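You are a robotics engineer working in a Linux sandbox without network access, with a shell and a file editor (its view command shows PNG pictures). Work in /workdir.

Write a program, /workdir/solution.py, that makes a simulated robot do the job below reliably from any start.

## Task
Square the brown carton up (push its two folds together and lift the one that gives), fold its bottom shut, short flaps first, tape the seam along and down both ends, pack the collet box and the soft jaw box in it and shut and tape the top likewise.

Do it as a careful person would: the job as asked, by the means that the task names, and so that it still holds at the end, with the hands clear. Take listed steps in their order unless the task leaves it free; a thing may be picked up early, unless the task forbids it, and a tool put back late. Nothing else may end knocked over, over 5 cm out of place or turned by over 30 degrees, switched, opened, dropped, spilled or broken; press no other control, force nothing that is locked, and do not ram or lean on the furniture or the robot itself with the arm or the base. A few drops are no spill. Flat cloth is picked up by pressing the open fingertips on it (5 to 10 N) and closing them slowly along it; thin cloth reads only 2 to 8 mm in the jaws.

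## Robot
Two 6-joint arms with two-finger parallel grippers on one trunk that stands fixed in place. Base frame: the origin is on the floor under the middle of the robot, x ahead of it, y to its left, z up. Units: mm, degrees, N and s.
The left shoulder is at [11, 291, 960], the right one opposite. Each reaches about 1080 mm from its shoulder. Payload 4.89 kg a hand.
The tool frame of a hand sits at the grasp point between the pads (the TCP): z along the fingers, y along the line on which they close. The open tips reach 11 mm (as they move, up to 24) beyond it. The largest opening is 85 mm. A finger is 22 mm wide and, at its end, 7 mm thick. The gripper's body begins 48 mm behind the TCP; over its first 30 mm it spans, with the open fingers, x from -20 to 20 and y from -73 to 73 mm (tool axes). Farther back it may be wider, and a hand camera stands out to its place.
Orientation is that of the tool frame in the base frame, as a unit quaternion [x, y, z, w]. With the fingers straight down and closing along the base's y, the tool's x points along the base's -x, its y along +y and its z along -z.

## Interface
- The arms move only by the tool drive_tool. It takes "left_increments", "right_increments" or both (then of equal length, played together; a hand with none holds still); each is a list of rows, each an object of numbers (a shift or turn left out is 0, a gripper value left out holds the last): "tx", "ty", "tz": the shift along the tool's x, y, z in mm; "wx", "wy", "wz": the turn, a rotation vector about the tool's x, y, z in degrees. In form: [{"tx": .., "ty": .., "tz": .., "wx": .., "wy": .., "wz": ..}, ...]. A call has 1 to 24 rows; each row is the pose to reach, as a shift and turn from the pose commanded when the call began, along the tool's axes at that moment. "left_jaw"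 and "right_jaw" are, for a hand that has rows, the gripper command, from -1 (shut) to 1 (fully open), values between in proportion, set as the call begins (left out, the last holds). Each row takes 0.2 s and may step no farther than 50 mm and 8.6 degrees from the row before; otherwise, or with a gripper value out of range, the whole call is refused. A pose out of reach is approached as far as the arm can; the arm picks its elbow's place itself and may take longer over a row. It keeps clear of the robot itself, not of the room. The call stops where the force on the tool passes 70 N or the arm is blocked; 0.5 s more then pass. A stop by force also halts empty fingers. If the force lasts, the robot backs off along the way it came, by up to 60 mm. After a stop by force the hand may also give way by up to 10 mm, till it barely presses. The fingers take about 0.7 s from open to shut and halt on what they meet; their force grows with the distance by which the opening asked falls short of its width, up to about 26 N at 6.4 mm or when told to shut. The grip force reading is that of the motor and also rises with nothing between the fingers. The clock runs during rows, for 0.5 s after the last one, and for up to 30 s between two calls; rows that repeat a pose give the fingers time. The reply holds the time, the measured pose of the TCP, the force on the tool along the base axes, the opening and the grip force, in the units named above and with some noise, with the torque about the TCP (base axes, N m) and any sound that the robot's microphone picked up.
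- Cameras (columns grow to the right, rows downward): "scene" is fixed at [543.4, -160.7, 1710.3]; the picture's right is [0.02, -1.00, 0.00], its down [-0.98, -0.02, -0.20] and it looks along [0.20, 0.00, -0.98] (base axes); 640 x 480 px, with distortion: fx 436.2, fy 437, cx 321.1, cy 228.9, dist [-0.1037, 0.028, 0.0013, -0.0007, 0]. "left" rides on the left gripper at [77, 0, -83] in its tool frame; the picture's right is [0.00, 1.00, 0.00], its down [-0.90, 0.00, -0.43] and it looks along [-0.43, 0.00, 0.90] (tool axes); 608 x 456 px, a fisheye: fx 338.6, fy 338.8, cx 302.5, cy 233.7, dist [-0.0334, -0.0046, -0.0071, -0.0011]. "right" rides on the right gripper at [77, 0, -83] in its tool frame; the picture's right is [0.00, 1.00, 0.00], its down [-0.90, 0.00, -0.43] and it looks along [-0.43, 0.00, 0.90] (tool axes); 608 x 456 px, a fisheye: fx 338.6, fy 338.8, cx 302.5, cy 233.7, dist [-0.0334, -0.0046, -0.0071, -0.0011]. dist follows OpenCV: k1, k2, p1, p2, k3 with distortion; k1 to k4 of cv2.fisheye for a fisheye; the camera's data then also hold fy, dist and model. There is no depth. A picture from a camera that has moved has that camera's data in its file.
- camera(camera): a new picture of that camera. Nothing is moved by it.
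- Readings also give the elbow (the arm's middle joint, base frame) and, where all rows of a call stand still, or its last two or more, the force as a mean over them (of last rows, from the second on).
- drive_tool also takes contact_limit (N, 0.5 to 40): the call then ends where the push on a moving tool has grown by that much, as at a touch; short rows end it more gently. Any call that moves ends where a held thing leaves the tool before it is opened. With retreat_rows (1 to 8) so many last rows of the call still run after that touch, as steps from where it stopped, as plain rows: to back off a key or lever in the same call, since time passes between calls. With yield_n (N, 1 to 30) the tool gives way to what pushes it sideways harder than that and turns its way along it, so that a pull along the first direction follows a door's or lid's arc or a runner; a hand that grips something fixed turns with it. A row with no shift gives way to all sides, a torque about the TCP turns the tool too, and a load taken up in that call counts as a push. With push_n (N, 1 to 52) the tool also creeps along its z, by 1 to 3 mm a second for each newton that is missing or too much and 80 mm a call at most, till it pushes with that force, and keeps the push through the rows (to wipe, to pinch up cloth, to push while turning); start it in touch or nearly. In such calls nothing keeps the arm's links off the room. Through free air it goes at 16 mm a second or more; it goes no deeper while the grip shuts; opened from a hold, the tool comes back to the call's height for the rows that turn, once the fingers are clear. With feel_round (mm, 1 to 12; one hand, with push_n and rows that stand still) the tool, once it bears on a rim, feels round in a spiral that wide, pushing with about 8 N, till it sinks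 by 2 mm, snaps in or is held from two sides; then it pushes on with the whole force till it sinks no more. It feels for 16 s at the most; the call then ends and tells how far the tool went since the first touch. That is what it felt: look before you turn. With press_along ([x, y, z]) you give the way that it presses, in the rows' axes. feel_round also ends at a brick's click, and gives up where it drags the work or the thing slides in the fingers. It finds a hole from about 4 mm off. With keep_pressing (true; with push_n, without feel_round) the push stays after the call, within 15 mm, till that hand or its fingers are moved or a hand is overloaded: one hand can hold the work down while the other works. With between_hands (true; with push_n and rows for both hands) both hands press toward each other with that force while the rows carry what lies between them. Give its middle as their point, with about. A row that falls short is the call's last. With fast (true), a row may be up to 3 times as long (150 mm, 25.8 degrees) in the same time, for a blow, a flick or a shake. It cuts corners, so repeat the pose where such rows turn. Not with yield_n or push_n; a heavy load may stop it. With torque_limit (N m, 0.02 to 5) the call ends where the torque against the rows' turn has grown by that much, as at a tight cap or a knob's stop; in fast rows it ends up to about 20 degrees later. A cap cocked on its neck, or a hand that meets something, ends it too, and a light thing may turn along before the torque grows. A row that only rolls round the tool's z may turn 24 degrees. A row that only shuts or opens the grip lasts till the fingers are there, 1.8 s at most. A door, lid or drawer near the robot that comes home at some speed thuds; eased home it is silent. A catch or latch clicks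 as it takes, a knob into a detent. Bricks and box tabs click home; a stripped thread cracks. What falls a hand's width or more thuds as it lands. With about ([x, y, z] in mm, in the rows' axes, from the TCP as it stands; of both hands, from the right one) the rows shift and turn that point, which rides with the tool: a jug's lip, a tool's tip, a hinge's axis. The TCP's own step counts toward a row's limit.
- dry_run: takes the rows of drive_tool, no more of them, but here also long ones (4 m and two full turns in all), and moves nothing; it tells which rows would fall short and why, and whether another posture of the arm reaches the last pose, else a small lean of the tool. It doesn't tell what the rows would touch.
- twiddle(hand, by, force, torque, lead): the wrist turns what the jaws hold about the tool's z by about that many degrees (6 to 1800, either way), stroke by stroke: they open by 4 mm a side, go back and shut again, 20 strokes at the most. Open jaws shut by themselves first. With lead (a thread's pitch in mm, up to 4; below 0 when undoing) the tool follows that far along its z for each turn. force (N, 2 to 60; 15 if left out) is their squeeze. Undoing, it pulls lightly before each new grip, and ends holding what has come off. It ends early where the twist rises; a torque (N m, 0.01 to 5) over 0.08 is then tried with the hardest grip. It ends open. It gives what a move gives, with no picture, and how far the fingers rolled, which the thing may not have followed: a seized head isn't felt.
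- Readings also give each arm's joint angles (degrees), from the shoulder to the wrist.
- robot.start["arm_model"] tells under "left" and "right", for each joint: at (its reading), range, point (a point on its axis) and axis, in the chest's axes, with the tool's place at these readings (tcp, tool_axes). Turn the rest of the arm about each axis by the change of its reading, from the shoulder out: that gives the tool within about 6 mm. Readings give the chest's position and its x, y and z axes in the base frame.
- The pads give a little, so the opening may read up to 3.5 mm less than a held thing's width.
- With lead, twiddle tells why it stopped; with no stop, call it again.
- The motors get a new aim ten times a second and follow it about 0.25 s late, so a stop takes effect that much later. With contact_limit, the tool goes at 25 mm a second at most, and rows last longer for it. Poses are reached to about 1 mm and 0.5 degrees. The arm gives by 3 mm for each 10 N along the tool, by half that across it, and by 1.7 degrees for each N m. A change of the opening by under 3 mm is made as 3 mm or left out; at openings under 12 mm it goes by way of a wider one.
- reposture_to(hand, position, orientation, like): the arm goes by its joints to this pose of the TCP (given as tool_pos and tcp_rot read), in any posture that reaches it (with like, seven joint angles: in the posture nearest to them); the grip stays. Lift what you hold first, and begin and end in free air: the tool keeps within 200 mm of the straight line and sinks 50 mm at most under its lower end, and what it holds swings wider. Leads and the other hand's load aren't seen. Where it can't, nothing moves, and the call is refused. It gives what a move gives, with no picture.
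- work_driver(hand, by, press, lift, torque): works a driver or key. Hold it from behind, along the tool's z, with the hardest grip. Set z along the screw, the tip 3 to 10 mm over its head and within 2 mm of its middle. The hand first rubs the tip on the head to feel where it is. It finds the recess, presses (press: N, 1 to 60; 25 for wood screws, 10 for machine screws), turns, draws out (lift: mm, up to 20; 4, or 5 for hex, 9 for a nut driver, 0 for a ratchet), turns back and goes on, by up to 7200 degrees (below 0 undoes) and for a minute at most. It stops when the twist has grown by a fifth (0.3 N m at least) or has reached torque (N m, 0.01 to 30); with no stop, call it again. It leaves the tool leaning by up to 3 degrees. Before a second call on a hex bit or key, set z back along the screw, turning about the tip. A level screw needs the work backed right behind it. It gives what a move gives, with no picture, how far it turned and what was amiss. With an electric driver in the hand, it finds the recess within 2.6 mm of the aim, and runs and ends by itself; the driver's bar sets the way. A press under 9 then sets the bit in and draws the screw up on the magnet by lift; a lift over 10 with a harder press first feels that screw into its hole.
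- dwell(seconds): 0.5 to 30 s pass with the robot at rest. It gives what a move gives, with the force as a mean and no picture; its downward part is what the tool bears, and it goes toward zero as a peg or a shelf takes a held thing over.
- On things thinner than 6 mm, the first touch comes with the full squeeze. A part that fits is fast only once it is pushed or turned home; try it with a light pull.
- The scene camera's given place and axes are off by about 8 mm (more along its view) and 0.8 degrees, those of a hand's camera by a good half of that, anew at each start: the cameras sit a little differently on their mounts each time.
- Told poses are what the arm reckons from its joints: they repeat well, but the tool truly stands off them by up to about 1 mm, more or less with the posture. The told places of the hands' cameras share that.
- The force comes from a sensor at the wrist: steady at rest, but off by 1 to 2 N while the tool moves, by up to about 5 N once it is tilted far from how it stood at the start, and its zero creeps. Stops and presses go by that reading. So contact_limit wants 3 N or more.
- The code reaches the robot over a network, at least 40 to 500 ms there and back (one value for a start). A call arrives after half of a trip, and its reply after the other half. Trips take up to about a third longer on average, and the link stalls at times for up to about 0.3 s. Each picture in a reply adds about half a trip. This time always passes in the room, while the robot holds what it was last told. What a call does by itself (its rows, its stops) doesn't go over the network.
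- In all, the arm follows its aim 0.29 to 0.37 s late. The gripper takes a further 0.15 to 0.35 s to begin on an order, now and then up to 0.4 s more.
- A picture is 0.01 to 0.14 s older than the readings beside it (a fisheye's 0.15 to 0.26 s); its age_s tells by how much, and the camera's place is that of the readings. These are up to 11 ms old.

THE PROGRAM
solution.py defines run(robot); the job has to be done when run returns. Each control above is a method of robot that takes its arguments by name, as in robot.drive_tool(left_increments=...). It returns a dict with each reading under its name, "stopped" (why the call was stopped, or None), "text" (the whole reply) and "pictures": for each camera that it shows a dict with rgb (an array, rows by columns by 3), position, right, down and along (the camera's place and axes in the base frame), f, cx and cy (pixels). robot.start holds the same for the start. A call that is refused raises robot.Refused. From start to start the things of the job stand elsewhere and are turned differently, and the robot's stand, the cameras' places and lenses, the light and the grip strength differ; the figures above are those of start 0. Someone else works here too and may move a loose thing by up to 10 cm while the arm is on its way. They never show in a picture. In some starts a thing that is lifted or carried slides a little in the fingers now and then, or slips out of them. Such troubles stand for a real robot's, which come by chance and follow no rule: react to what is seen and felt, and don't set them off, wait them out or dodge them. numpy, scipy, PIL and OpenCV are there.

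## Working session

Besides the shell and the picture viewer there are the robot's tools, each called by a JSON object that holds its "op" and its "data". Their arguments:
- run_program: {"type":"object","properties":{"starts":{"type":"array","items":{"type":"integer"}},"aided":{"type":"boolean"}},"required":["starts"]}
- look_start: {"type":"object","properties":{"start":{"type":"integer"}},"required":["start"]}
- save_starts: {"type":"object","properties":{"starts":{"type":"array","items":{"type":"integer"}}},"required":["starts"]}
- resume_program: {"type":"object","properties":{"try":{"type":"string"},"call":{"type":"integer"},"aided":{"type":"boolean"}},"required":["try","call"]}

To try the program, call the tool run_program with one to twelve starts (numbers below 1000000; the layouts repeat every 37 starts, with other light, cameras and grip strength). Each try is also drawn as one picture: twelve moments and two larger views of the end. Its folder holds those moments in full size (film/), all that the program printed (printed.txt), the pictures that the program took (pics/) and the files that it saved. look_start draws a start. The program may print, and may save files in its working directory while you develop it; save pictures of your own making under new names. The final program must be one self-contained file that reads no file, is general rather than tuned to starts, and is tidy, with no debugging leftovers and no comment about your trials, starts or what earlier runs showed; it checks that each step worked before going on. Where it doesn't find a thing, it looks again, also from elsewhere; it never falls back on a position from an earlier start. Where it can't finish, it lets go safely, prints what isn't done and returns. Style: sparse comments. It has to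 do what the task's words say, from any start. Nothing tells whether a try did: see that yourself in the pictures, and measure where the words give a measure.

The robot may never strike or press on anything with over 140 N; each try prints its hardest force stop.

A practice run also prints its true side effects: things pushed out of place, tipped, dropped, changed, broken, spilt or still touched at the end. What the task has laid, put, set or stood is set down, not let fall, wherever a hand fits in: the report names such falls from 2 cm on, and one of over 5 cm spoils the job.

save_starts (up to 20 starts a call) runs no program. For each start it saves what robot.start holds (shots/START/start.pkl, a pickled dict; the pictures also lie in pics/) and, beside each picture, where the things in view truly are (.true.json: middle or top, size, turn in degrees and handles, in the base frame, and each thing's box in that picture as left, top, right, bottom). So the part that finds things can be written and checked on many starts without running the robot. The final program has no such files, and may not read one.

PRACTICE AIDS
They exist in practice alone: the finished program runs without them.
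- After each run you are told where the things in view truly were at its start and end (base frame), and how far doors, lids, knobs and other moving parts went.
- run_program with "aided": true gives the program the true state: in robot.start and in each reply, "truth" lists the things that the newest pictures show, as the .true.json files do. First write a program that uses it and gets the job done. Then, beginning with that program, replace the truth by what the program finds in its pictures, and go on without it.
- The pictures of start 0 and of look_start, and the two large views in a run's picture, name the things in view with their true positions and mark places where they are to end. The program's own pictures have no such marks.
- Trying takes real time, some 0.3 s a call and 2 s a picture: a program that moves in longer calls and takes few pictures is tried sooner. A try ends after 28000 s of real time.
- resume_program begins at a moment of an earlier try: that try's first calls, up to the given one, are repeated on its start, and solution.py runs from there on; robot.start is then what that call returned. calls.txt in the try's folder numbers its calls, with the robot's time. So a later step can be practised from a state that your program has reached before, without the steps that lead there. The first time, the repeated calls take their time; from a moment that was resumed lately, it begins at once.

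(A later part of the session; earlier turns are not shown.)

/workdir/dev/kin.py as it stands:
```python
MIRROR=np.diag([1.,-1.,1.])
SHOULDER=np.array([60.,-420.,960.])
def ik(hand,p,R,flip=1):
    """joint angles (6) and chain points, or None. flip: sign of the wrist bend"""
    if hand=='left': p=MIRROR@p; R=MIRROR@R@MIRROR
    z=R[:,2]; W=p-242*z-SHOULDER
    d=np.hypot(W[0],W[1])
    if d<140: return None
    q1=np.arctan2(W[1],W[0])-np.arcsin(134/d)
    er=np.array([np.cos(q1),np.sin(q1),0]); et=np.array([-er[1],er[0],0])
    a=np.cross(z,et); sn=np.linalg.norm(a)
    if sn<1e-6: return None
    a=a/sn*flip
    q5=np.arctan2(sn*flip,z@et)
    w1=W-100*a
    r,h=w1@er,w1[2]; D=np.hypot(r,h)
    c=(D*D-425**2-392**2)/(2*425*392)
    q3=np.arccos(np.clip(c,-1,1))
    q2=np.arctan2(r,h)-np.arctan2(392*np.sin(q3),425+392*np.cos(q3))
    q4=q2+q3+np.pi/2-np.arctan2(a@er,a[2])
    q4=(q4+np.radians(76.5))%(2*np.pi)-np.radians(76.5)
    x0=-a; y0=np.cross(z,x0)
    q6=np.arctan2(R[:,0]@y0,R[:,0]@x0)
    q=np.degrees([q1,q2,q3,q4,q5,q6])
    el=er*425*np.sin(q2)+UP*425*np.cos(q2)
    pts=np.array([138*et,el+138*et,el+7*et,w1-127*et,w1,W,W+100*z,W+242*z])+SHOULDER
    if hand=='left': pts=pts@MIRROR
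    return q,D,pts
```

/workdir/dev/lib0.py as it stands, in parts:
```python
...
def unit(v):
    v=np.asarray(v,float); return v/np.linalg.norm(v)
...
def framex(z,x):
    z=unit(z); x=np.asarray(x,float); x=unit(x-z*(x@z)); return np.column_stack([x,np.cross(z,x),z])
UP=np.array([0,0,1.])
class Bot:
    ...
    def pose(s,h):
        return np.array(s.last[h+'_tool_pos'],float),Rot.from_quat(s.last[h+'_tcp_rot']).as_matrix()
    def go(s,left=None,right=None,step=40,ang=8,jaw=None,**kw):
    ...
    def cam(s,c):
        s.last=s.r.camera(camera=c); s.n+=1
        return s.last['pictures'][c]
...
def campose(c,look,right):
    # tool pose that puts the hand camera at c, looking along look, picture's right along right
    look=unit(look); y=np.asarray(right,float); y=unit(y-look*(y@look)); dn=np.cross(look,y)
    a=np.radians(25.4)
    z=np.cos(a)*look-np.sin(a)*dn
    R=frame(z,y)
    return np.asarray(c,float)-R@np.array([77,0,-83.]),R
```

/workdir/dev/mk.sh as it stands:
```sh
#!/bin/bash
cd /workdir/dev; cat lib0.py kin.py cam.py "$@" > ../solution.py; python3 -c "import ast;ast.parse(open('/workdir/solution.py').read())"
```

View /workdir/runs/007_start4/film.png

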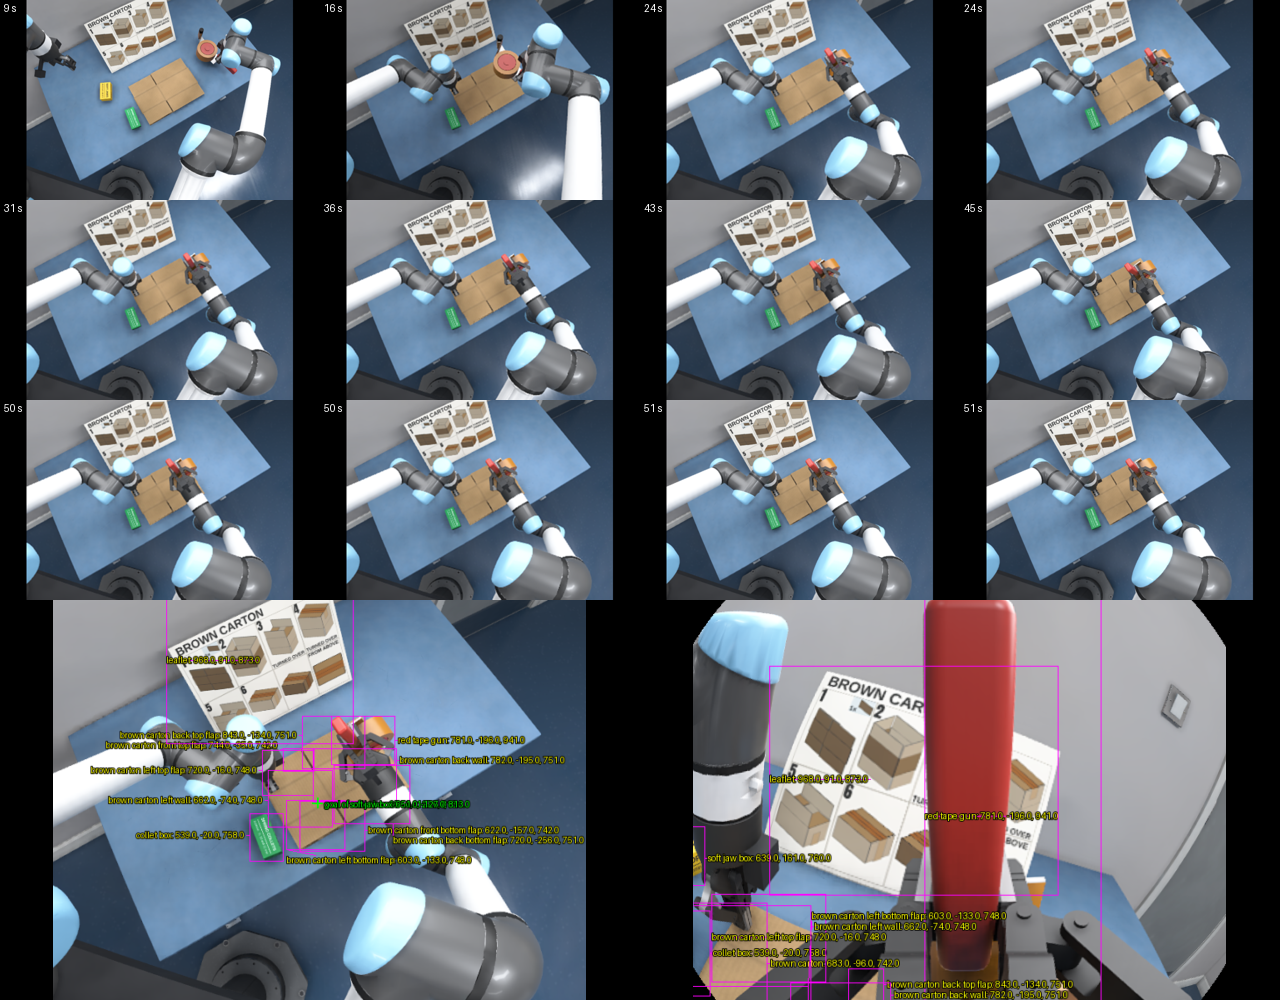

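```bash
cd /workdir/runs/007_start4; ls pics/*.png film; python3 -c "
import cv2,numpy as np,glob
fs=sorted(glob.glob('pics/*.png'))
a=[cv2.resize(cv2.imread(f),(960,720),interpolation=cv2.INTER_CUBIC) for f in fs[-2:]]
cv2.imwrite('/workdir/tmp/a.png',np.hstack(a))"
```

```text
pics/034_scene.png
pics/039_scene.png
pics/040_left.png

film:
00_9s.png
01_16s.png
02_24s.png
03_24s.png
04_31s.png
05_36s.png
06_43s.png
07_45s.png
08_50s.png
09_50s.png
10_51s.png
11_51s.png
```

View /workdir/tmp/a.png

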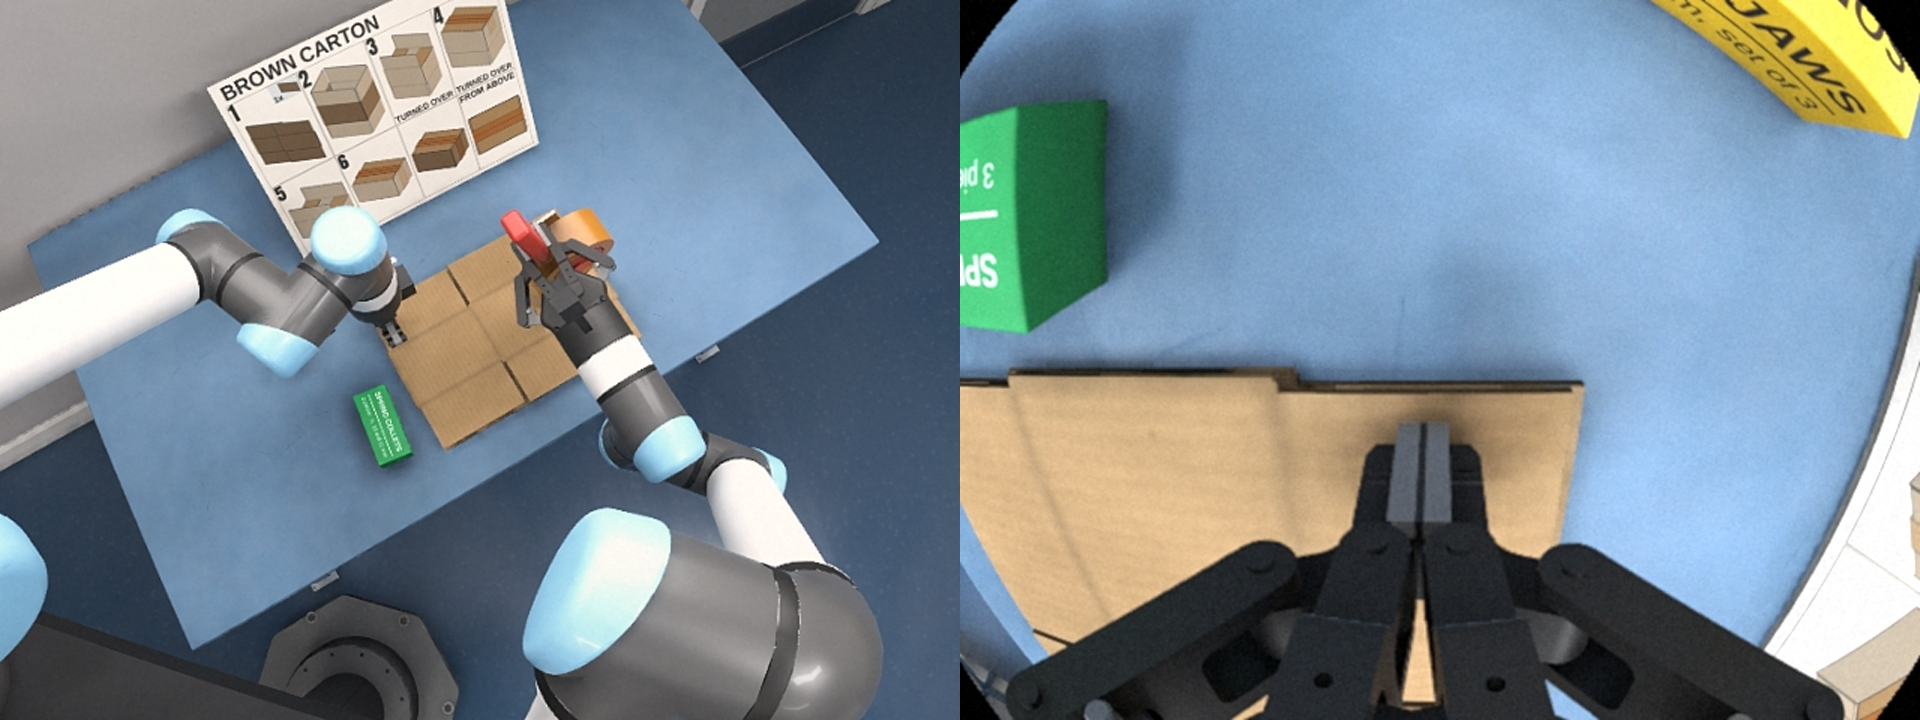

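```bash
cd /workdir/dev && cat ../runs/007_start4/calls.txt | tail -8; cat > e5.py <<'E'
ROLLER=np.array([-190.,-35.,0.])
def gun(c,t,al):
    a=np.radians(al); R=framex(np.cross(t,UP),np.cos(a)*t+np.sin(a)*UP)
    return np.asarray(c,float)-R@ROLLER,R
def run(robot):
    b=Bot(robot)
    u=unit([1,-1,0]); v=unit([1,1,0]); t=-u
    def say(tag):
        L=b.last; F=np.array(L['right_force'])-F0; p,R=b.pose('right'); c=p+R@ROLLER-c0
        extra=[k+':'+str(L[k]) for k in L if k not in K and 'allow' not in k]
        print(tag,'c(t,n)',np.round([c@t,c[2]],1),'F(t,n,v)',np.round([F@t,F[2],F@v],1),'M',round(np.array(L['right_wrist_torque'])@v,2),'w',L['right_width'],L['stopped'],extra)
    c0=np.array([781,-194,753.])+u*80
    b.last=robot.dwell(seconds=.5); F0=np.array(b.last['right_force']); K=set(b.last)
    p,R=b.cmd['left']
    look=unit(u*.8-v*.5-UP*.45)
    P=campose(c0+t*60-look*260+UP*20,look,np.cross(UP,look))
    print(ik('left',*P)[:2],P[0])
    b.go(left=[(p+UP*60,R),P]); b.say(); b.last=robot.dwell(seconds=.5); b.cam('left')
    for s,h,al in ((80,60,70),(80,80,70),(80,80,90),(80,80,110)):
        b.go(right=gun(c0+UP*h+t*s,t,al),step=10);b.last=robot.dwell(seconds=.5); say(h); b.cam('left')
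    b.cam('scene')
E
./mk.sh e5.py; cat > sheet.py <<'E'
import cv2,numpy as np,glob,sys,os
run=sorted(glob.glob('/workdir/runs/*'))[-1] if sys.argv[1]=='.' else glob.glob(f'/workdir/runs/{sys.argv[1]}*')[0]
pat=sys.argv[2] if len(sys.argv)>2 else '*'
cols=int(sys.argv[3]) if len(sys.argv)>3 else 3
sl=eval('slice('+sys.argv[4].replace(':',',')+')') if len(sys.argv)>4 else slice(None)
fs=sorted(glob.glob(f'{run}/pics/*{pat}*.png'.replace('***','*')),key=lambda f:int(os.path.basename(f).split('_')[0]))[sl]
w=min(1920//cols,960); h=w*3//4
a=[]
for f in fs:
    im=cv2.resize(cv2.imread(f),(w,h),interpolation=cv2.INTER_AREA if w<608 else cv2.INTER_CUBIC)
    cv2.putText(im,os.path.basename(f)[:-4],(5,18),0,.6,(0,255,255),2); a.append(im)
while len(a)%cols: a.append(a[0]*0)
cv2.imwrite('/workdir/tmp/a.png',np.vstack([np.hstack(a[i:i+cols]) for i in range(0,len(a),cols)]))
print(run,len(fs))
E
```

```text
24 43.0 s drive_tool
25 45.0 s drive_tool
26 45.2 s camera
27 46.9 s drive_tool
28 48.5 s drive_tool
29 50.5 s drive_tool
30 50.6 s camera
31 50.9 s camera
```

{"op": "resume_program", "data": {"try": "runs/007_start4", "call": 29}}

```text
start 4: the program ran to its end; ended at 68 s after 17 calls; force stops 0; side effects: carton gun is still touched; picture: runs/008_start4/film.png
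truly, at the start (base frame, mm): brown carton middle [682.0, -95.0, 742.0], turned -45.0 degrees; collet box middle [539.0, -20.0, 758.0], turned -142.0 degrees; brown carton inside top [651.0, -127.0, 813.0], turned -45.0 degrees; soft jaw box middle [639.0, 161.0, 760.0], turned -160.0 degrees; brown carton back bottom flap middle [720.0, -255.0, 751.0], turned to 0.0 degrees (shut 90.0, open 0.0); brown carton back wall middle [781.0, -194.0, 751.0], turned to 178.0 degrees (shut 90.0, open 0.0); brown carton front bottom flap middle [621.0, -157.0, 742.0], turned to 0.0 degrees (shut 90.0, open 0.0); red tape gun middle [969.0, -341.0, 769.0], turned 55.0 degrees; brown carton left bottom flap middle [603.0, -132.0, 748.0], turned to 0.0 degrees (shut 90.0, open 0.0); brown carton back top flap middle [842.0, -133.0, 751.0], turned to 0.0 degrees (shut 90.0, open 0.0); brown carton left wall middle [661.0, -74.0, 748.0], turned to 2.0 degrees (shut 90.0, open 0.0); brown carton front top flap middle [743.0, -34.0, 742.0], turned to 0.0 degrees (shut 90.0, open 0.0); brown carton left top flap middle [719.0, -16.0, 748.0], turned to 0.0 degrees (shut 90.0, open 0.0); leaflet middle [968.0, 91.0, 873.0], turned -45.0 degrees
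truly, at the end (base frame, mm): collet box middle [539.0, -20.0, 758.0], turned -142.0 degrees; brown carton inside top [651.0, -127.0, 813.0], turned -45.0 degrees; soft jaw box middle [639.0, 161.0, 760.0], turned -160.0 degrees; red tape gun middle [817.0, -234.0, 973.0], turned -89.0 degrees; brown carton front top flap middle [744.0, -35.0, 742.0], turned to -0.0 degrees (shut 90.0, open 0.0); brown carton back top flap middle [843.0, -134.0, 751.0], turned to 0.0 degrees (shut 90.0, open 0.0); brown carton left top flap middle [720.0, -16.0, 748.0], turned to 0.4 degrees (shut 90.0, open 0.0); brown carton back wall middle [782.0, -195.0, 751.0], turned to 178.0 degrees (shut 90.0, open 0.0); brown carton left wall middle [662.0, -74.0, 748.0], turned to 2.0 degrees (shut 90.0, open 0.0); brown carton front bottom flap middle [622.0, -157.0, 742.0], turned to 0.0 degrees (shut 90.0, open 0.0); brown carton left bottom flap middle [603.0, -133.0, 748.0], turned to 0.0 degrees (shut 90.0, open 0.0); brown carton back bottom flap middle [720.0, -256.0, 751.0], turned to 0.0 degrees (shut 90.0, open 0.0); leaflet middle [968.0, 91.0, 873.0], turned -45.0 degrees
truly, parts that move: brown carton back bottom flap turns from 90 (shut) to 0 (open) degrees: 0 at the start, 0 to 0 on the way, 0 at the end; brown carton back wall turns from 90 (shut) to 0 (open) degrees: 178 at the start, 178 to 178 on the way, 178 at the end; brown carton front bottom flap turns from 90 (shut) to 0 (open) degrees: 0 at the start, 0 to 0 on the way, 0 at the end; brown carton left bottom flap turns from 90 (shut) to 0 (open) degrees: 0 at the start, 0 to 0 on the way, 0 at the end; brown carton back top flap turns from 90 (shut) to 0 (open) degrees: 0 at the start, 0 to 0 on the way,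 0 at the end; brown carton left wall turns from 90 (shut) to 0 (open) degrees: 2 at the start, 2 to 2 on the way, 2 at the end; brown carton front top flap turns from 90 (shut) to 0 (open) degrees: 0 at the start, 0 to 0 on the way, -0 at the end; brown carton left top flap turns from 90 (shut) to 0 (open) degrees: 0 at the start, 0 to 0.4 on the way, 0.4 at the end
(array([ 18.02525291,  50.70954106,  71.83328628, 145.2660438 ,
        57.28441075, -52.22951047]), np.float64(661.9479489816762)) [767.58140539 -88.7123046  869.0854184 ]
 1 t 54.2 l:[767.3, -88.7, 867.7] e[-0.3  0.  -1.4] F[0.7, 1.2, -0.1] w0.0 r:[758.1, -171.4, 982.8] e[ 0.1  0.  -0.2] F[1.7, 1.6, -3.2] w21.6
60 c(t,n) [80.1 60.1] F(t,n,v) [-0.3  0.1 -1. ] M 0.13 w 21.6 None []
80 c(t,n) [80.9 80. ] F(t,n,v) [ 0.1  0.1 -0.5] M 0.16 w 21.6 None []
80 c(t,n) [75.2 79.4] F(t,n,v) [ 0.4  0.6 -0.6] M 0.07 w 21.6 None []
80 c(t,n) [75.3 79.5] F(t,n,v) [ 0.4  0.6 -0.8] M 0.07 w 21.6 None []
```

```bash
cd /workdir/dev; python3 sheet.py . '*' 3
```

```text
/workdir/runs/008_start4 6
```

View /workdir/tmp/a.png

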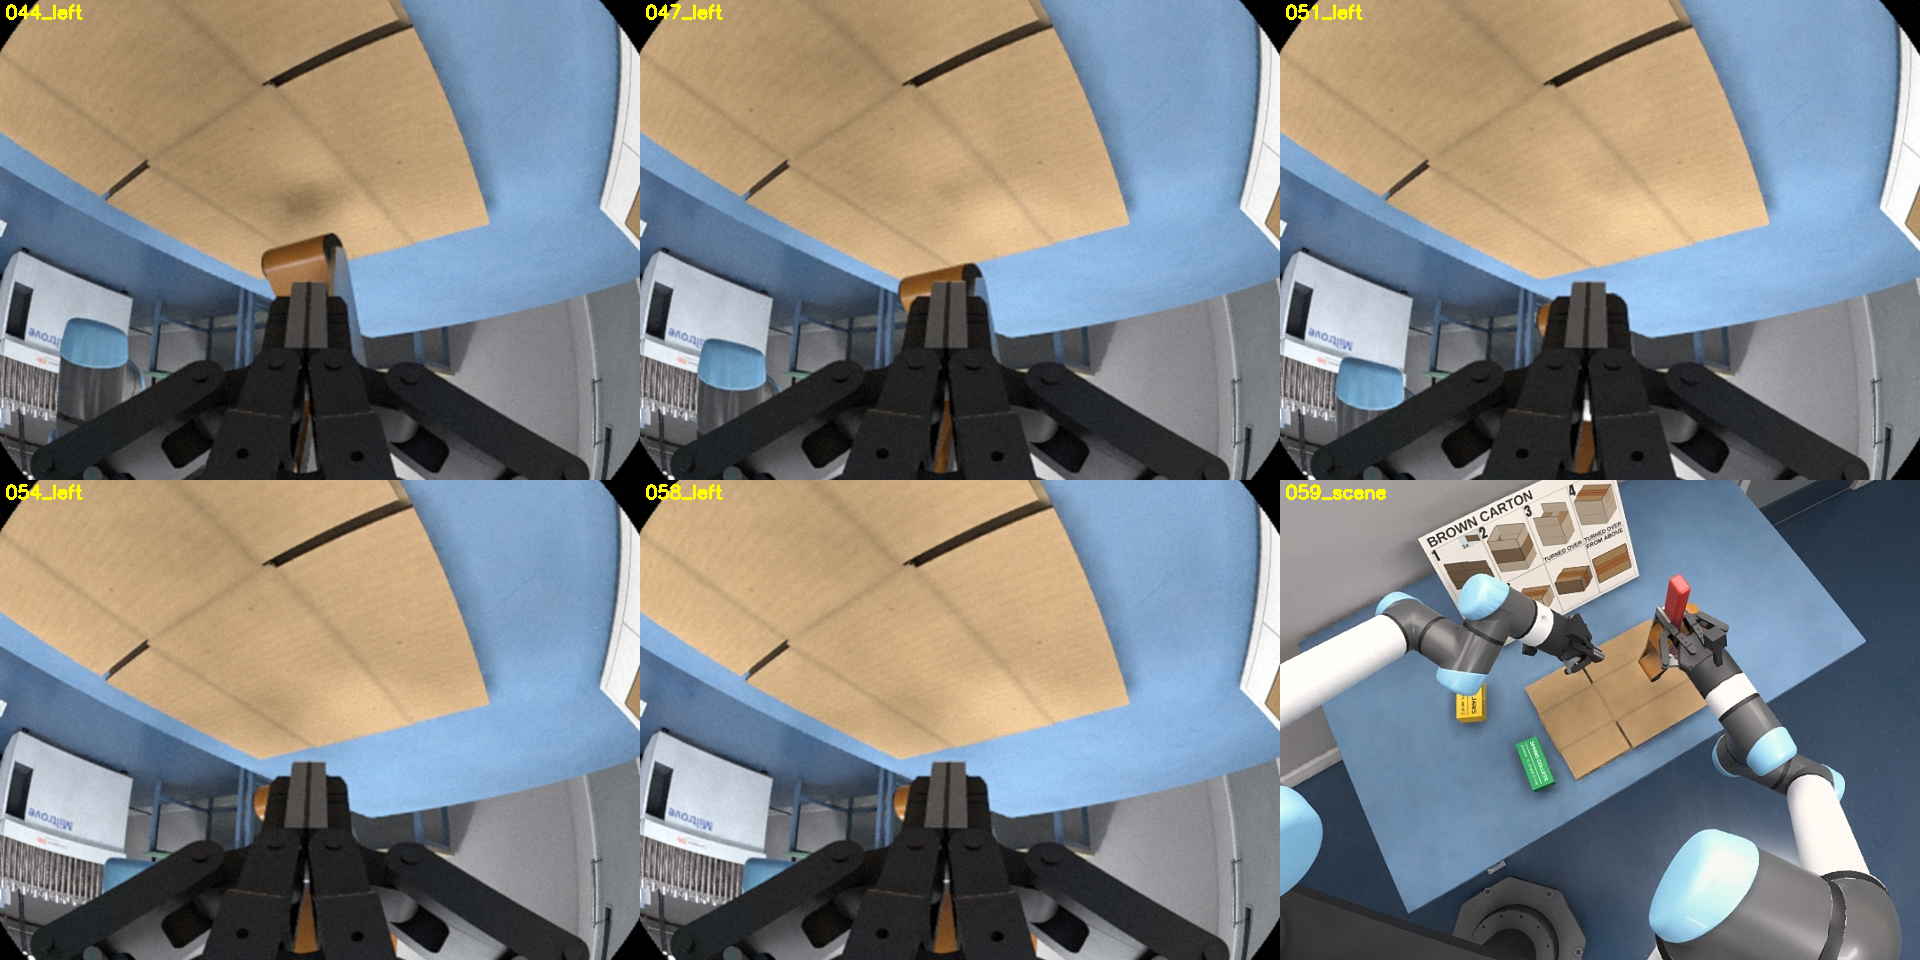

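```bash
cd /workdir/dev && cat >> lib0.py <<'E'
def truth(b): return {t['name'].replace('brown carton ','').replace('brown ',''):t for t in b.last.get('truth',[])}
def angles(b):
    T=truth(b); c=T.get('carton',{})
    return ' '.join(f"{''.join(w[0] for w in k.split())}={t['now']:.0f}" for k,t in sorted(T.items()) if 'now' in t)+f" c={c.get('centre')} y={c.get('yaw')} t={c.get('tilt')}"
def heading(deg): a=np.radians(deg); return np.array([np.cos(a),np.sin(a),0.])
E
cat > e6.py <<'E'
def run(robot):
    b=Bot(robot)
    T=truth(b); F=np.array(T['carton']['centre']); F[2]=740; u=heading(T['carton']['yaw']); v=np.cross(UP,u)
    def tip(s,h,side,lean=0):
        a=np.radians(lean); o=u*side
        R=framex(-UP*np.cos(a)-o*np.sin(a),o)
        return F+u*s+UP*h-R@np.array([-11,0,24.]),R
    def say(tag):
        L=b.last
        print(tag,*[np.round([np.array(L[h+'_force'])@u,L[h+'_force'][2]],1) for h in ('left','right')],angles(b))
    b.go(left=[tip(-112,120,-1),tip(-112,2,-1)],right=[tip(252,120,1),tip(252,2,1)],jaw={'left':-1,'right':-1}); b.say()
    b.cam('scene');say('down')
    b.go(left=[tip(-101,2,-1)]*3); say('l')
    for s in (244,242,241,240,239,238):
        b.go(right=[tip(s,2,1)]*3); say(s)
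    for th in (4,8,12,20,30,45,60,75,90):
        a=np.radians(th)
        b.go(right=[tip(98+140*np.cos(a),140*np.sin(a)-4,1)]*3,step=10); say(th)
    b.cam('scene')
    b.go(right=[tip(200,130,1)]*3,step=10); say('rel')
    b.last=robot.dwell(seconds=5); say('wait')
    b.cam('scene')
E
./mk.sh e6.py
```

```text
(no output)
```

{"op": "run_program", "data": {"starts": [20], "aided": true}}

```text
start 20: the program crashed; ended at 5 s after 2 calls; force stops 0; side effects: none; picture: runs/009_start20/film.png
truly, at the start (base frame, mm): brown carton middle [718.0, -131.0, 742.0], turned -45.0 degrees; collet box middle [503.0, 51.0, 758.0], turned 139.0 degrees; brown carton inside top [686.0, -162.0, 813.0], turned -45.0 degrees; soft jaw box middle [669.0, 106.0, 760.0], turned 47.0 degrees; brown carton back bottom flap middle [756.0, -291.0, 751.0], turned to 0.0 degrees (shut 90.0, open 0.0); brown carton front bottom flap middle [657.0, -192.0, 742.0], turned to 0.0 degrees (shut 90.0, open 0.0); brown carton back wall middle [817.0, -230.0, 751.0], turned to 178.0 degrees (shut 90.0, open 0.0); brown carton left bottom flap middle [638.0, -168.0, 748.0], turned to 0.0 degrees (shut 90.0, open 0.0); brown carton left wall middle [696.0, -110.0, 748.0], turned to 2.0 degrees (shut 90.0, open 0.0); brown carton back top flap middle [878.0, -169.0, 751.0], turned to 0.0 degrees (shut 90.0, open 0.0); brown carton left top flap middle [755.0, -51.0, 748.0], turned to 0.0 degrees (shut 90.0, open 0.0); red tape gun middle [1004.0, -376.0, 769.0], turned 55.0 degrees; leaflet middle [1003.0, 56.0, 873.0], turned -45.0 degrees
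truly, at the end (base frame, mm): brown carton middle [718.0, -131.0, 742.0], turned -45.0 degrees; collet box middle [503.0, 51.0, 758.0], turned 139.0 degrees; brown carton inside top [686.0, -162.0, 813.0], turned -45.0 degrees; soft jaw box middle [669.0, 106.0, 760.0], turned 47.0 degrees; brown carton left wall middle [696.0, -110.0, 748.0], turned to 2.0 degrees (shut 90.0, open 0.0); brown carton right wall middle [838.0, -251.0, 744.0], turned to 2.0 degrees (shut 90.0, open 0.0); red tape gun middle [1004.0, -376.0, 769.0], turned 55.0 degrees; brown carton back wall middle [817.0, -230.0, 751.0], turned to 178.0 degrees (shut 90.0, open 0.0); brown carton left bottom flap middle [638.0, -168.0, 748.0], turned to 0.0 degrees (shut 90.0, open 0.0); brown carton left top flap middle [755.0, -51.0, 748.0], turned to 0.0 degrees (shut 90.0, open 0.0); brown carton right top flap middle [896.0, -193.0, 744.0], turned to -0.0 degrees (shut 90.0, open 0.0); brown carton right bottom flap middle [780.0, -309.0, 744.0], turned to -0.0 degrees (shut 90.0, open 0.0); brown carton back top flap middle [878.0, -169.0, 751.0], turned to 0.0 degrees (shut 90.0, open 0.0); brown carton back bottom flap middle [756.0, -291.0, 751.0], turned to 0.0 degrees (shut 90.0, open 0.0); brown carton front bottom flap middle [657.0, -192.0, 742.0], turned to 0.0 degrees (shut 90.0, open 0.0); brown carton front top flap middle [779.0, -70.0, 742.0], turned to 0.0 degrees (shut 90.0, open 0.0)
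truly, parts that move: brown carton back bottom flap turns from 90 (shut) to 0 (open) degrees: 0 at the start, 0 to 0 on the way, 0 at the end; brown carton front bottom flap turns from 90 (shut) to 0 (open) degrees: 0 at the start, 0 to 0 on the way, 0 at the end; brown carton back wall turns from 90 (shut) to 0 (open) degrees: 178 at the start, 178 to 178 on the way, 178 at the end; brown carton left bottom flap turns from 90 (shut) to 0 (open) degrees: 0 at the start, 0 to 0 on the way, 0 at the end; brown carton left wall turns from 90 (shut) to 0 (open) degrees: 2 at the start, 2 to 2 on the way, 2 at the end; brown carton back top flap turns from 90 (shut) to 0 (open) degrees: 0 at the start, 0 to 0 on the way, 0 at the end; brown carton left top flap turns from 90 (shut) to 0 (open) degrees: 0 at the start, 0 to 0 on the way, 0 at the end; brown carton front top flap turns from 90 (shut) to 0 (open) degrees: 0 at the start, 0 to 0 on the way, 0 at the end
 1 t 4.8 l:[631.1, -44.3, 766.0] e[ 0.1 -0.3  0. ] F[0.1, 0.4, -0.2] w0.0 r:[904.3, -316.4, 766.1] e[0.3 0.6 0.1] F[1.4, -0.6, -0.3] w0.0
Traceback (most recent call last):
  File "solution.py", line 135, in run
    b.cam('scene');say('down')
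                   ~~~^^^^^^^^
  File "solution.py", line 133, in say
    print(tag,*[np.round([np.array(L[h+'_force'])@u,L[h+'_force'][2]],1) for h in ('left','right')],angles(b))
                                   ~^^^^^^^^^^^^
KeyError: 'left_force'
```

```bash
cd /workdir/dev && python3 - <<'E'
s=open('lib0.py').read()
s=s.replace("s.last=s.r.camera(camera=c); s.n+=1","s.last={**s.last,**s.r.camera(camera=c)}; s.n+=1")
open('lib0.py','w').write(s)
E
./mk.sh e6.py
```

```text
(no output)
```

{"op": "run_program", "data": {"starts": [20], "aided": true}}

```text
start 20: the program ran to its end; ended at 41 s after 22 calls; force stops 2, the hardest at 85 N; side effects: none; picture: runs/010_start20/film.png
truly, at the start (base frame, mm): brown carton middle [718.0, -131.0, 742.0], turned -45.0 degrees; collet box middle [503.0, 51.0, 758.0], turned 139.0 degrees; brown carton inside top [686.0, -162.0, 813.0], turned -45.0 degrees; soft jaw box middle [669.0, 106.0, 760.0], turned 47.0 degrees; brown carton back bottom flap middle [756.0, -291.0, 751.0], turned to 0.0 degrees (shut 90.0, open 0.0); brown carton front bottom flap middle [657.0, -192.0, 742.0], turned to 0.0 degrees (shut 90.0, open 0.0); brown carton back wall middle [817.0, -230.0, 751.0], turned to 178.0 degrees (shut 90.0, open 0.0); brown carton left bottom flap middle [638.0, -168.0, 748.0], turned to 0.0 degrees (shut 90.0, open 0.0); brown carton left wall middle [696.0, -110.0, 748.0], turned to 2.0 degrees (shut 90.0, open 0.0); brown carton back top flap middle [878.0, -169.0, 751.0], turned to 0.0 degrees (shut 90.0, open 0.0); brown carton left top flap middle [755.0, -51.0, 748.0], turned to 0.0 degrees (shut 90.0, open 0.0); red tape gun middle [1004.0, -376.0, 769.0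], turned 55.0 degrees; leaflet middle [1003.0, 56.0, 873.0], turned -45.0 degrees
truly, at the end (base frame, mm): brown carton middle [697.0, -112.0, 742.0], turned -46.0 degrees; collet box middle [503.0, 51.0, 758.0], turned 139.0 degrees; brown carton inside top [666.0, -143.0, 814.0], turned -46.0 degrees; soft jaw box middle [669.0, 106.0, 760.0], turned 47.0 degrees; brown carton left wall middle [676.0, -90.0, 748.0], turned to 2.0 degrees (shut 90.0, open 0.0); brown carton left bottom flap middle [617.0, -148.0, 748.0], turned to 0.1 degrees (shut 90.0, open 0.0); brown carton left top flap middle [735.0, -32.0, 748.0], turned to 0.1 degrees (shut 90.0, open 0.0); brown carton front bottom flap middle [636.0, -172.0, 742.0], turned to -0.1 degrees (shut 90.0, open 0.0); brown carton front top flap middle [759.0, -51.0, 742.0], turned to -0.1 degrees (shut 90.0, open 0.0); brown carton right wall middle [817.0, -233.0, 744.0], turned to 2.0 degrees (shut 90.0, open 0.0); brown carton back wall middle [795.0, -211.0, 751.0], turned to 178.0 degrees (shut 90.0, open 0.0); brown carton right top flap middle [875.0, -175.0, 744.0], turned to -0.1 degrees (shut 90.0, open 0.0); brown carton right bottom flap middle [758.0, -291.0, 744.0], turned to -0.1 degrees (shut 90.0, open 0.0); brown carton back top flap middle [857.0, -151.0, 750.0], turned to 0.3 degrees (shut 90.0, open 0.0); brown carton back bottom flap middle [734.0, -272.0, 750.0], turned to 0.3 degrees (shut 90.0, open 0.0); red tape gun middle [1004.0, -376.0, 769.0], turned 55.0 degrees
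truly, parts that move: brown carton back bottom flap turns from 90 (shut) to 0 (open) degrees: 0 at the start, 0 to 0.3 on the way, 0.3 at the end; brown carton front bottom flap turns from 90 (shut) to 0 (open) degrees: 0 at the start, -0.1 to 0 on the way, -0.1 at the end; brown carton back wall turns from 90 (shut) to 0 (open) degrees: 178 at the start, 178 to 178 on the way, 178 at the end; brown carton left bottom flap turns from 90 (shut) to 0 (open) degrees: 0 at the start, 0 to 0.1 on the way, 0.1 at the end; brown carton left wall turns from 90 (shut) to 0 (open) degrees: 2 at the start, 2 to 2.1 on the way, 2 at the end; brown carton back top flap turns from 90 (shut) to 0 (open) degrees: 0 at the start, 0 to 0.3 on the way, 0.3 at the end; brown carton left top flap turns from 90 (shut) to 0 (open) degrees: 0 at the start, 0 to 0.1 on the way, 0.1 at the end; brown carton front top flap turns from 90 (shut) to 0 (open) degrees: 0 at the start, -0.1 to 0 on the way, -0.1 at the end

down [-0.4  0. ] [ 1.  -0.2] bbf=0 btf=0 bw=178 fbf=0 ftf=0 lbf=0 ltf=0 lw=2 c=[718.0, -131.0, 742.0] y=-45.0 t=0
l [-0.4 -0.5] [ 1.2 -1. ] bbf=0 btf=0 bw=178 fbf=0 ftf=0 lbf=0 ltf=0 lw=2 c=[718.0, -131.0, 742.0] y=-45.0 t=0
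244 [-0.5 -0.3] [ 0.9 -0.5] bbf=0 btf=0 bw=178 fbf=0 ftf=0 lbf=0 ltf=0 lw=2 c=[718.0, -131.0, 742.0] y=-45.0 t=0
242 [-0.4 -0.4] [ 0.8 -0.7] bbf=0 btf=0 bw=178 fbf=0 ftf=0 lbf=0 ltf=0 lw=2 c=[718.0, -131.0, 742.0] y=-45.0 t=0
241 [-0.6 -0.5] [ 0.6 -0.9] bbf=0 btf=0 bw=178 fbf=0 ftf=0 lbf=0 ltf=0 lw=2 c=[718.0, -131.0, 742.0] y=-45.0 t=0
240 [-0.6 -0.3] [ 0.7 -1.4] bbf=0 btf=0 bw=178 fbf=0 ftf=0 lbf=0 ltf=0 lw=2 c=[718.0, -131.0, 742.0] y=-45.0 t=0
239 [-0.6 -0.5] [ 1.3 -0.8] bbf=0 btf=0 bw=178 fbf=0 ftf=0 lbf=0 ltf=0 lw=2 c=[717.0, -130.0, 742.0] y=-45.0 t=0
238 [-1.6 -0.5] [ 1.8 -0.4] bbf=0 btf=0 bw=178 fbf=0 ftf=0 lbf=0 ltf=0 lw=2 c=[717.0, -130.0, 742.0] y=-45.0 t=0
4 [-2.8 -0.5] [ 2.9 -1.4] bbf=0 btf=0 bw=178 fbf=0 ftf=0 lbf=0 ltf=0 lw=2 c=[717.0, -130.0, 742.0] y=-45.0 t=0
8 [-3.7  0. ] [ 4.  -1.1] bbf=0 btf=0 bw=178 fbf=0 ftf=0 lbf=0 ltf=0 lw=2 c=[717.0, -129.0, 745.0] y=-45.0 t=2
12 [-5.2  0.2] [ 5.4 -1.2] bbf=0 btf=0 bw=178 fbf=0 ftf=0 lbf=0 ltf=0 lw=2 c=[716.0, -129.0, 748.0] y=-45.0 t=3
20 [-8.6  0.8] [11.  -0.2] bbf=0 btf=0 bw=178 fbf=-0 ftf=-0 lbf=0 ltf=0 lw=2 c=[715.0, -128.0, 753.0] y=-45.0 t=7
30 [-16.8   3.2] [19.6  2.3] bbf=0 btf=0 bw=178 fbf=-0 ftf=-0 lbf=0 ltf=0 lw=2 c=[713.0, -126.0, 761.0] y=-45.0 t=11
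45 [-32.2   6.2] [38.7  9.9] bbf=0 btf=0 bw=178 fbf=-0 ftf=-0 lbf=0 ltf=0 lw=2 c=[707.0, -121.0, 771.0] y=-45.0 t=17
60 [-50.7   9.8] [63.6 25.7] bbf=0 btf=0 bw=178 fbf=-0 ftf=-0 lbf=0 ltf=0 lw=2 c=[701.0, -115.0, 780.0] y=-46.0 t=23
STOP 17 stopped in row 2 (right hand): the force on the tool passed its limit at 80 N (the readings are from after the stop); the commanded pose is now the measured one
75 [-2.3  0.5] [ 3.1 -0.6] bbf=0 btf=0 bw=178 fbf=-0 ftf=-0 lbf=0 ltf=0 lw=2 c=[701.0, -114.0, 780.0] y=-46.0 t=23
STOP 18 stopped in row 7 (right hand): the force on the tool passed its limit at 85 N (the readings are from after the stop); the commanded pose is now the measured one
90 [-5.2  1.8] [5.2 0.7] bbf=0 btf=0 bw=178 fbf=-0 ftf=-0 lbf=0 ltf=0 lw=2 c=[688.0, -102.0, 787.0] y=-46.0 t=27
rel [-0.6  0.3] [ 0.2 -0.2] bbf=0 btf=0 bw=178 fbf=-0 ftf=-0 lbf=0 ltf=0 lw=2 c=[697.0, -112.0, 742.0] y=-46.0 t=0
wait [-0.4  0.4] [ 0.5 -0.2] bbf=0 btf=0 bw=178 fbf=-0 ftf=-0 lbf=0 ltf=0 lw=2 c=[697.0, -112.0, 742.0] y=-46.0 t=0
```

```bash
cd /workdir/dev && cat > e7.py <<'E'
def run(robot):
    b=Bot(robot)
    F=np.array([718,-131,740.]); u=heading(-45); v=np.cross(UP,u)
    def tip(s,h,side,lean=0):
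        a=np.radians(lean); o=u*side
        R=framex(-UP*np.cos(a)-o*np.sin(a),o)
        return F+u*s+UP*h-R@np.array([-11,0,24.]),R
    def say(tag):
        L=b.last; o=[]
        for h in ('left','right'):
            p,R=b.pose(h); q=p+R@np.array([-11,0,24.])-F
            o+=[np.round([q@u,q[2]],1),np.round([np.array(L[h+'_force'])@u,L[h+'_force'][2]],1)]
        T=truth(b)
        print(tag,*o,T['left wall']['now'],T['carton']['centre'],T['carton']['tilt'])
    for d in (0,2,4,6,8,10,12,14,16):
        ok=b.go(left=[tip(-100+d,2,-1)]*3,right=[tip(239-d,2,1)]*3); say(d)
        if not ok: break
    b.cam('left'); b.cam('right')
E
./mk.sh e7.py
```

```text
(no output)
```

{"op": "resume_program", "data": {"try": "runs/010_start20", "call": 3, "aided": true}}

```text
start 20: the program ran to its end; ended at 21 s after 11 calls; force stops 0; side effects: spares carton is still touched; spares carton right is still touched; spares carton back is still touched; spares carton left is still touched; picture: runs/011_start20/film.png
truly, at the start (base frame, mm): brown carton middle [718.0, -131.0, 742.0], turned -45.0 degrees; collet box middle [503.0, 51.0, 758.0], turned 139.0 degrees; brown carton inside top [686.0, -162.0, 813.0], turned -45.0 degrees; soft jaw box middle [669.0, 106.0, 760.0], turned 47.0 degrees; brown carton back bottom flap middle [756.0, -291.0, 751.0], turned to 0.0 degrees (shut 90.0, open 0.0); brown carton front bottom flap middle [657.0, -192.0, 742.0], turned to 0.0 degrees (shut 90.0, open 0.0); brown carton back wall middle [817.0, -230.0, 751.0], turned to 178.0 degrees (shut 90.0, open 0.0); brown carton left bottom flap middle [638.0, -168.0, 748.0], turned to 0.0 degrees (shut 90.0, open 0.0); brown carton left wall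 middle [696.0, -110.0, 748.0], turned to 2.0 degrees (shut 90.0, open 0.0); brown carton back top flap middle [878.0, -169.0, 751.0], turned to 0.0 degrees (shut 90.0, open 0.0); brown carton left top flap middle [755.0, -51.0, 748.0], turned to 0.0 degrees (shut 90.0, open 0.0); red tape gun middle [1004.0, -376.0, 769.0], turned 55.0 degrees; leaflet middle [1003.0, 56.0, 873.0], turned -45.0 degrees
truly, at the end (base frame, mm): brown carton middle [719.0, -133.0, 742.0], turned -46.0 degrees; collet box middle [503.0, 51.0, 758.0], turned 139.0 degrees; brown carton inside top [687.0, -164.0, 813.0], turned -46.0 degrees; soft jaw box middle [669.0, 106.0, 760.0], turned 47.0 degrees; brown carton left wall middle [697.0, -111.0, 751.0], turned to 4.3 degrees (shut 90.0, open 0.0); brown carton right wall middle [838.0, -254.0, 747.0], turned to 4.3 degrees (shut 90.0, open 0.0); brown carton back wall middle [817.0, -232.0, 756.0], turned to 175.7 degrees (shut 90.0, open 0.0); brown carton left bottom flap middle [639.0, -169.0, 751.0], turned to 0.0 degrees (shut 90.0, open 0.0); brown carton left top flap middle [756.0, -53.0, 751.0], turned to 0.0 degrees (shut 90.0, open 0.0); brown carton right bottom flap middle [779.0, -312.0, 747.0], turned to -0.0 degrees (shut 90.0, open 0.0); brown carton right top flap middle [897.0, -196.0, 747.0], turned to -0.0 degrees (shut 90.0, open 0.0); red tape gun middle [1004.0, -376.0, 769.0], turned 55.0 degrees; brown carton back bottom flap middle [755.0, -293.0, 756.0], turned to 0.0 degrees (shut 90.0, open 0.0); brown carton back top flap middle [878.0, -172.0, 756.0], turned to 0.0 degrees (shut 90.0, open 0.0); brown carton front bottom flap middle [657.0, -193.0, 742.0], turned to 0.0 degrees (shut 90.0, open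 0.0); brown carton front top flap middle [780.0, -72.0, 742.0], turned to 0.0 degrees (shut 90.0, open 0.0)
truly, parts that move: brown carton back bottom flap turns from 90 (shut) to 0 (open) degrees: 0 at the start, 0 to 0 on the way, 0 at the end; brown carton front bottom flap turns from 90 (shut) to 0 (open) degrees: 0 at the start, 0 to 0 on the way, 0 at the end; brown carton back wall turns from 90 (shut) to 0 (open) degrees: 178 at the start, 175.7 to 178 on the way, 175.7 at the end; brown carton left bottom flap turns from 90 (shut) to 0 (open) degrees: 0 at the start, 0 to 0 on the way, 0 at the end; brown carton left wall turns from 90 (shut) to 0 (open) degrees: 2 at the start, 2 to 4.3 on the way, 4.3 at the end; brown carton back top flap turns from 90 (shut) to 0 (open) degrees: 0 at the start, 0 to 0 on the way, 0 at the end; brown carton left top flap turns from 90 (shut) to 0 (open) degrees: 0 at the start, 0 to 0 on the way, 0 at the end; brown carton front top flap turns from 90 (shut) to 0 (open) degrees: 0 at the start, 0 to 0 on the way, 0 at the end
0 [-100.     2.1] [-1.5  0. ] [239.9   1.8] [ 1.4 -0.5] 2.0 [718.0, -131.0, 742.0] 0
2 [-99.7   2. ] [-7.7  1.3] [240.1   2.2] [ 7.7 -0.5] 2.0 [718.0, -131.0, 742.0] 0
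4 [-99.3   1.9] [-11.9   1.9] [240.3   3.2] [11.8 -0.8] 2.0 [718.0, -131.0, 742.0] 0
6 [-99.1   1.8] [-17.4   3.2] [240.4   3.9] [18.3 -1.3] 2.0 [718.0, -131.0, 742.0] 0
8 [-99.    1.8] [-22.    3.9] [240.5   4.2] [22.1 -1.2] 2.0 [718.0, -132.0, 742.0] 0
10 [-98.3   1.9] [-30.    6.1] [240.8   5.3] [29.  -0.9] 2.6 [718.0, -132.0, 742.0] 0
12 [-98.2   1.9] [-33.4   6.7] [240.9   5.9] [33.5 -0.5] 3.7 [719.0, -132.0, 742.0] 0
14 [-98.2   1.9] [-40.6   8.6] [241.   7.] [38.7  1. ] 4.1 [719.0, -132.0, 742.0] 0
16 [-98.    1.8] [-47.2   9.9] [241.2   7.4] [43.8  1.8] 4.3 [719.0, -133.0, 742.0] 0
```

```bash
cd /workdir/dev; python3 sheet.py . '*' 2
```

```text
/workdir/runs/011_start20 2
```

View /workdir/tmp/a.png

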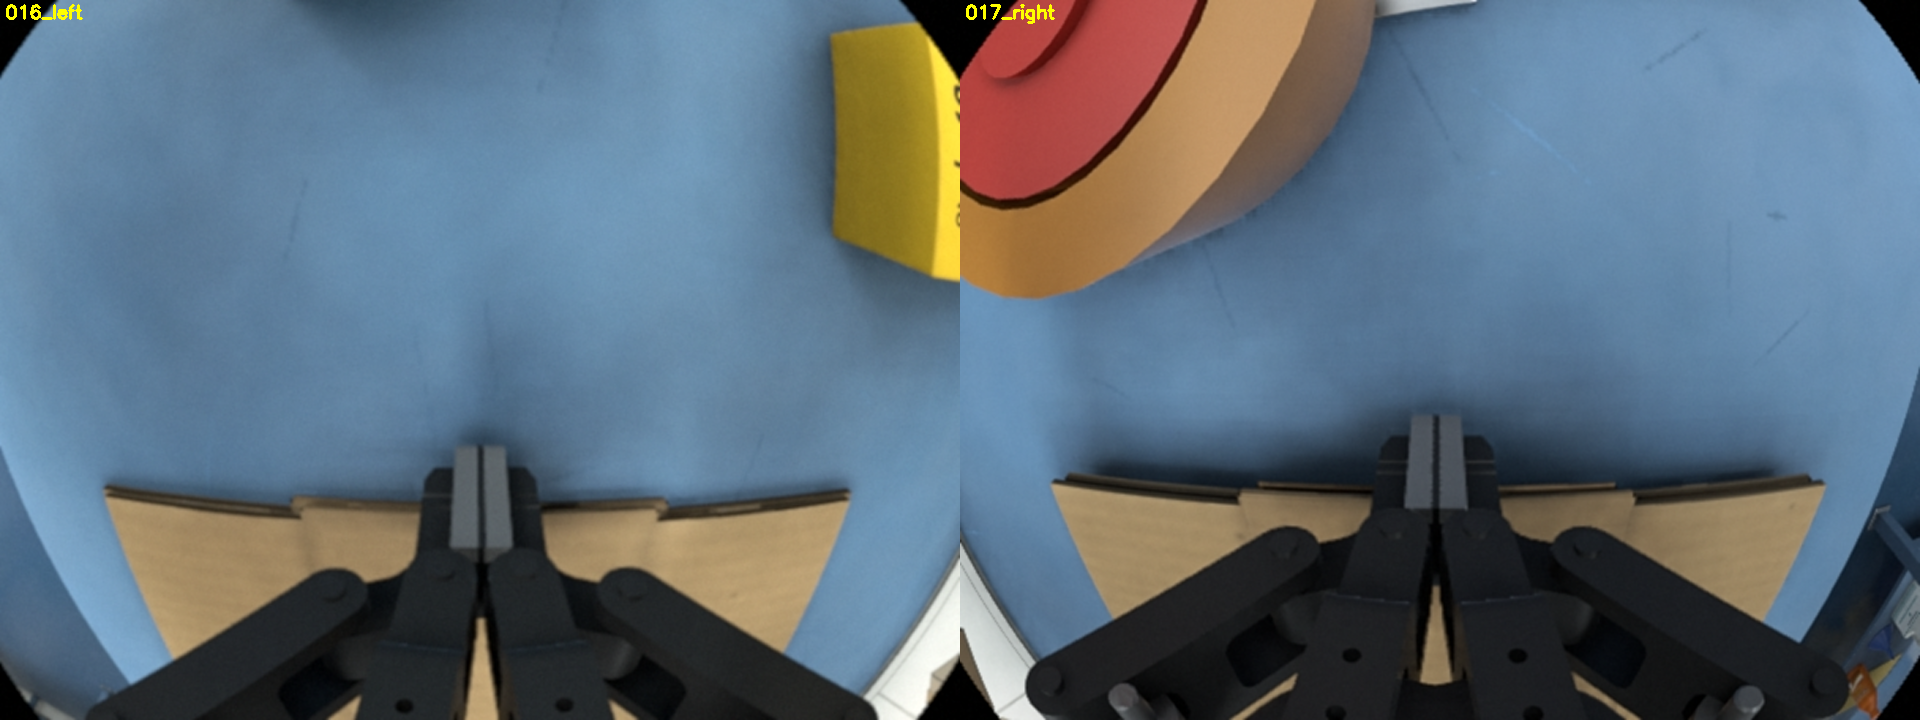

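```bash
cd /workdir/dev && cat > e8.py <<'E'
def run(robot):
    b=Bot(robot)
    F=np.array([718,-131,740.]); u=heading(-45); v=np.cross(UP,u)
    def tip(s,h,side,lean=0):
        a=np.radians(lean); o=u*side
        R=framex(-UP*np.cos(a)-o*np.sin(a),o)
        return F+u*s+UP*h-R@np.array([-11,0,24.]),R
    def say(tag):
        L=b.last; o=[]
        for h in ('left','right'):
            p,R=b.pose(h); q=p+R@np.array([-11,0,24.])-F
            o+=[np.round([q@u,q[2]],1),np.round([np.array(L[h+'_force'])@u,L[h+'_force'][2]],1)]
        T=truth(b)
        print(tag,*o,T['left wall']['now'],T['carton']['centre'],T['carton']['tilt'])
    for d in (4,8,12,14):
        ok=b.go(left=[tip(-100+d,3,-1)]*2,right=[tip(239-d,2,1)]*2)
    say(d)
    for th,d in ((6,14),(9,12),(13,8),(20,4),(30,2),(45,0),(60,0),(75,0),(90,0)):
        a=np.radians(th)
        b.go(left=[tip(-100+d,3,-1)]*3,right=[tip(99+140*np.cos(a)-d,140*np.sin(a)-8,1)]*3,step=10); say(th)
    b.cam('scene')
    b.go(right=[tip(200,130,1)]*3,step=10); say('rel')
    b.last=robot.dwell(seconds=5); say('wait')
    b.cam('scene')
E
./mk.sh e8.py
```

```text
(no output)
```

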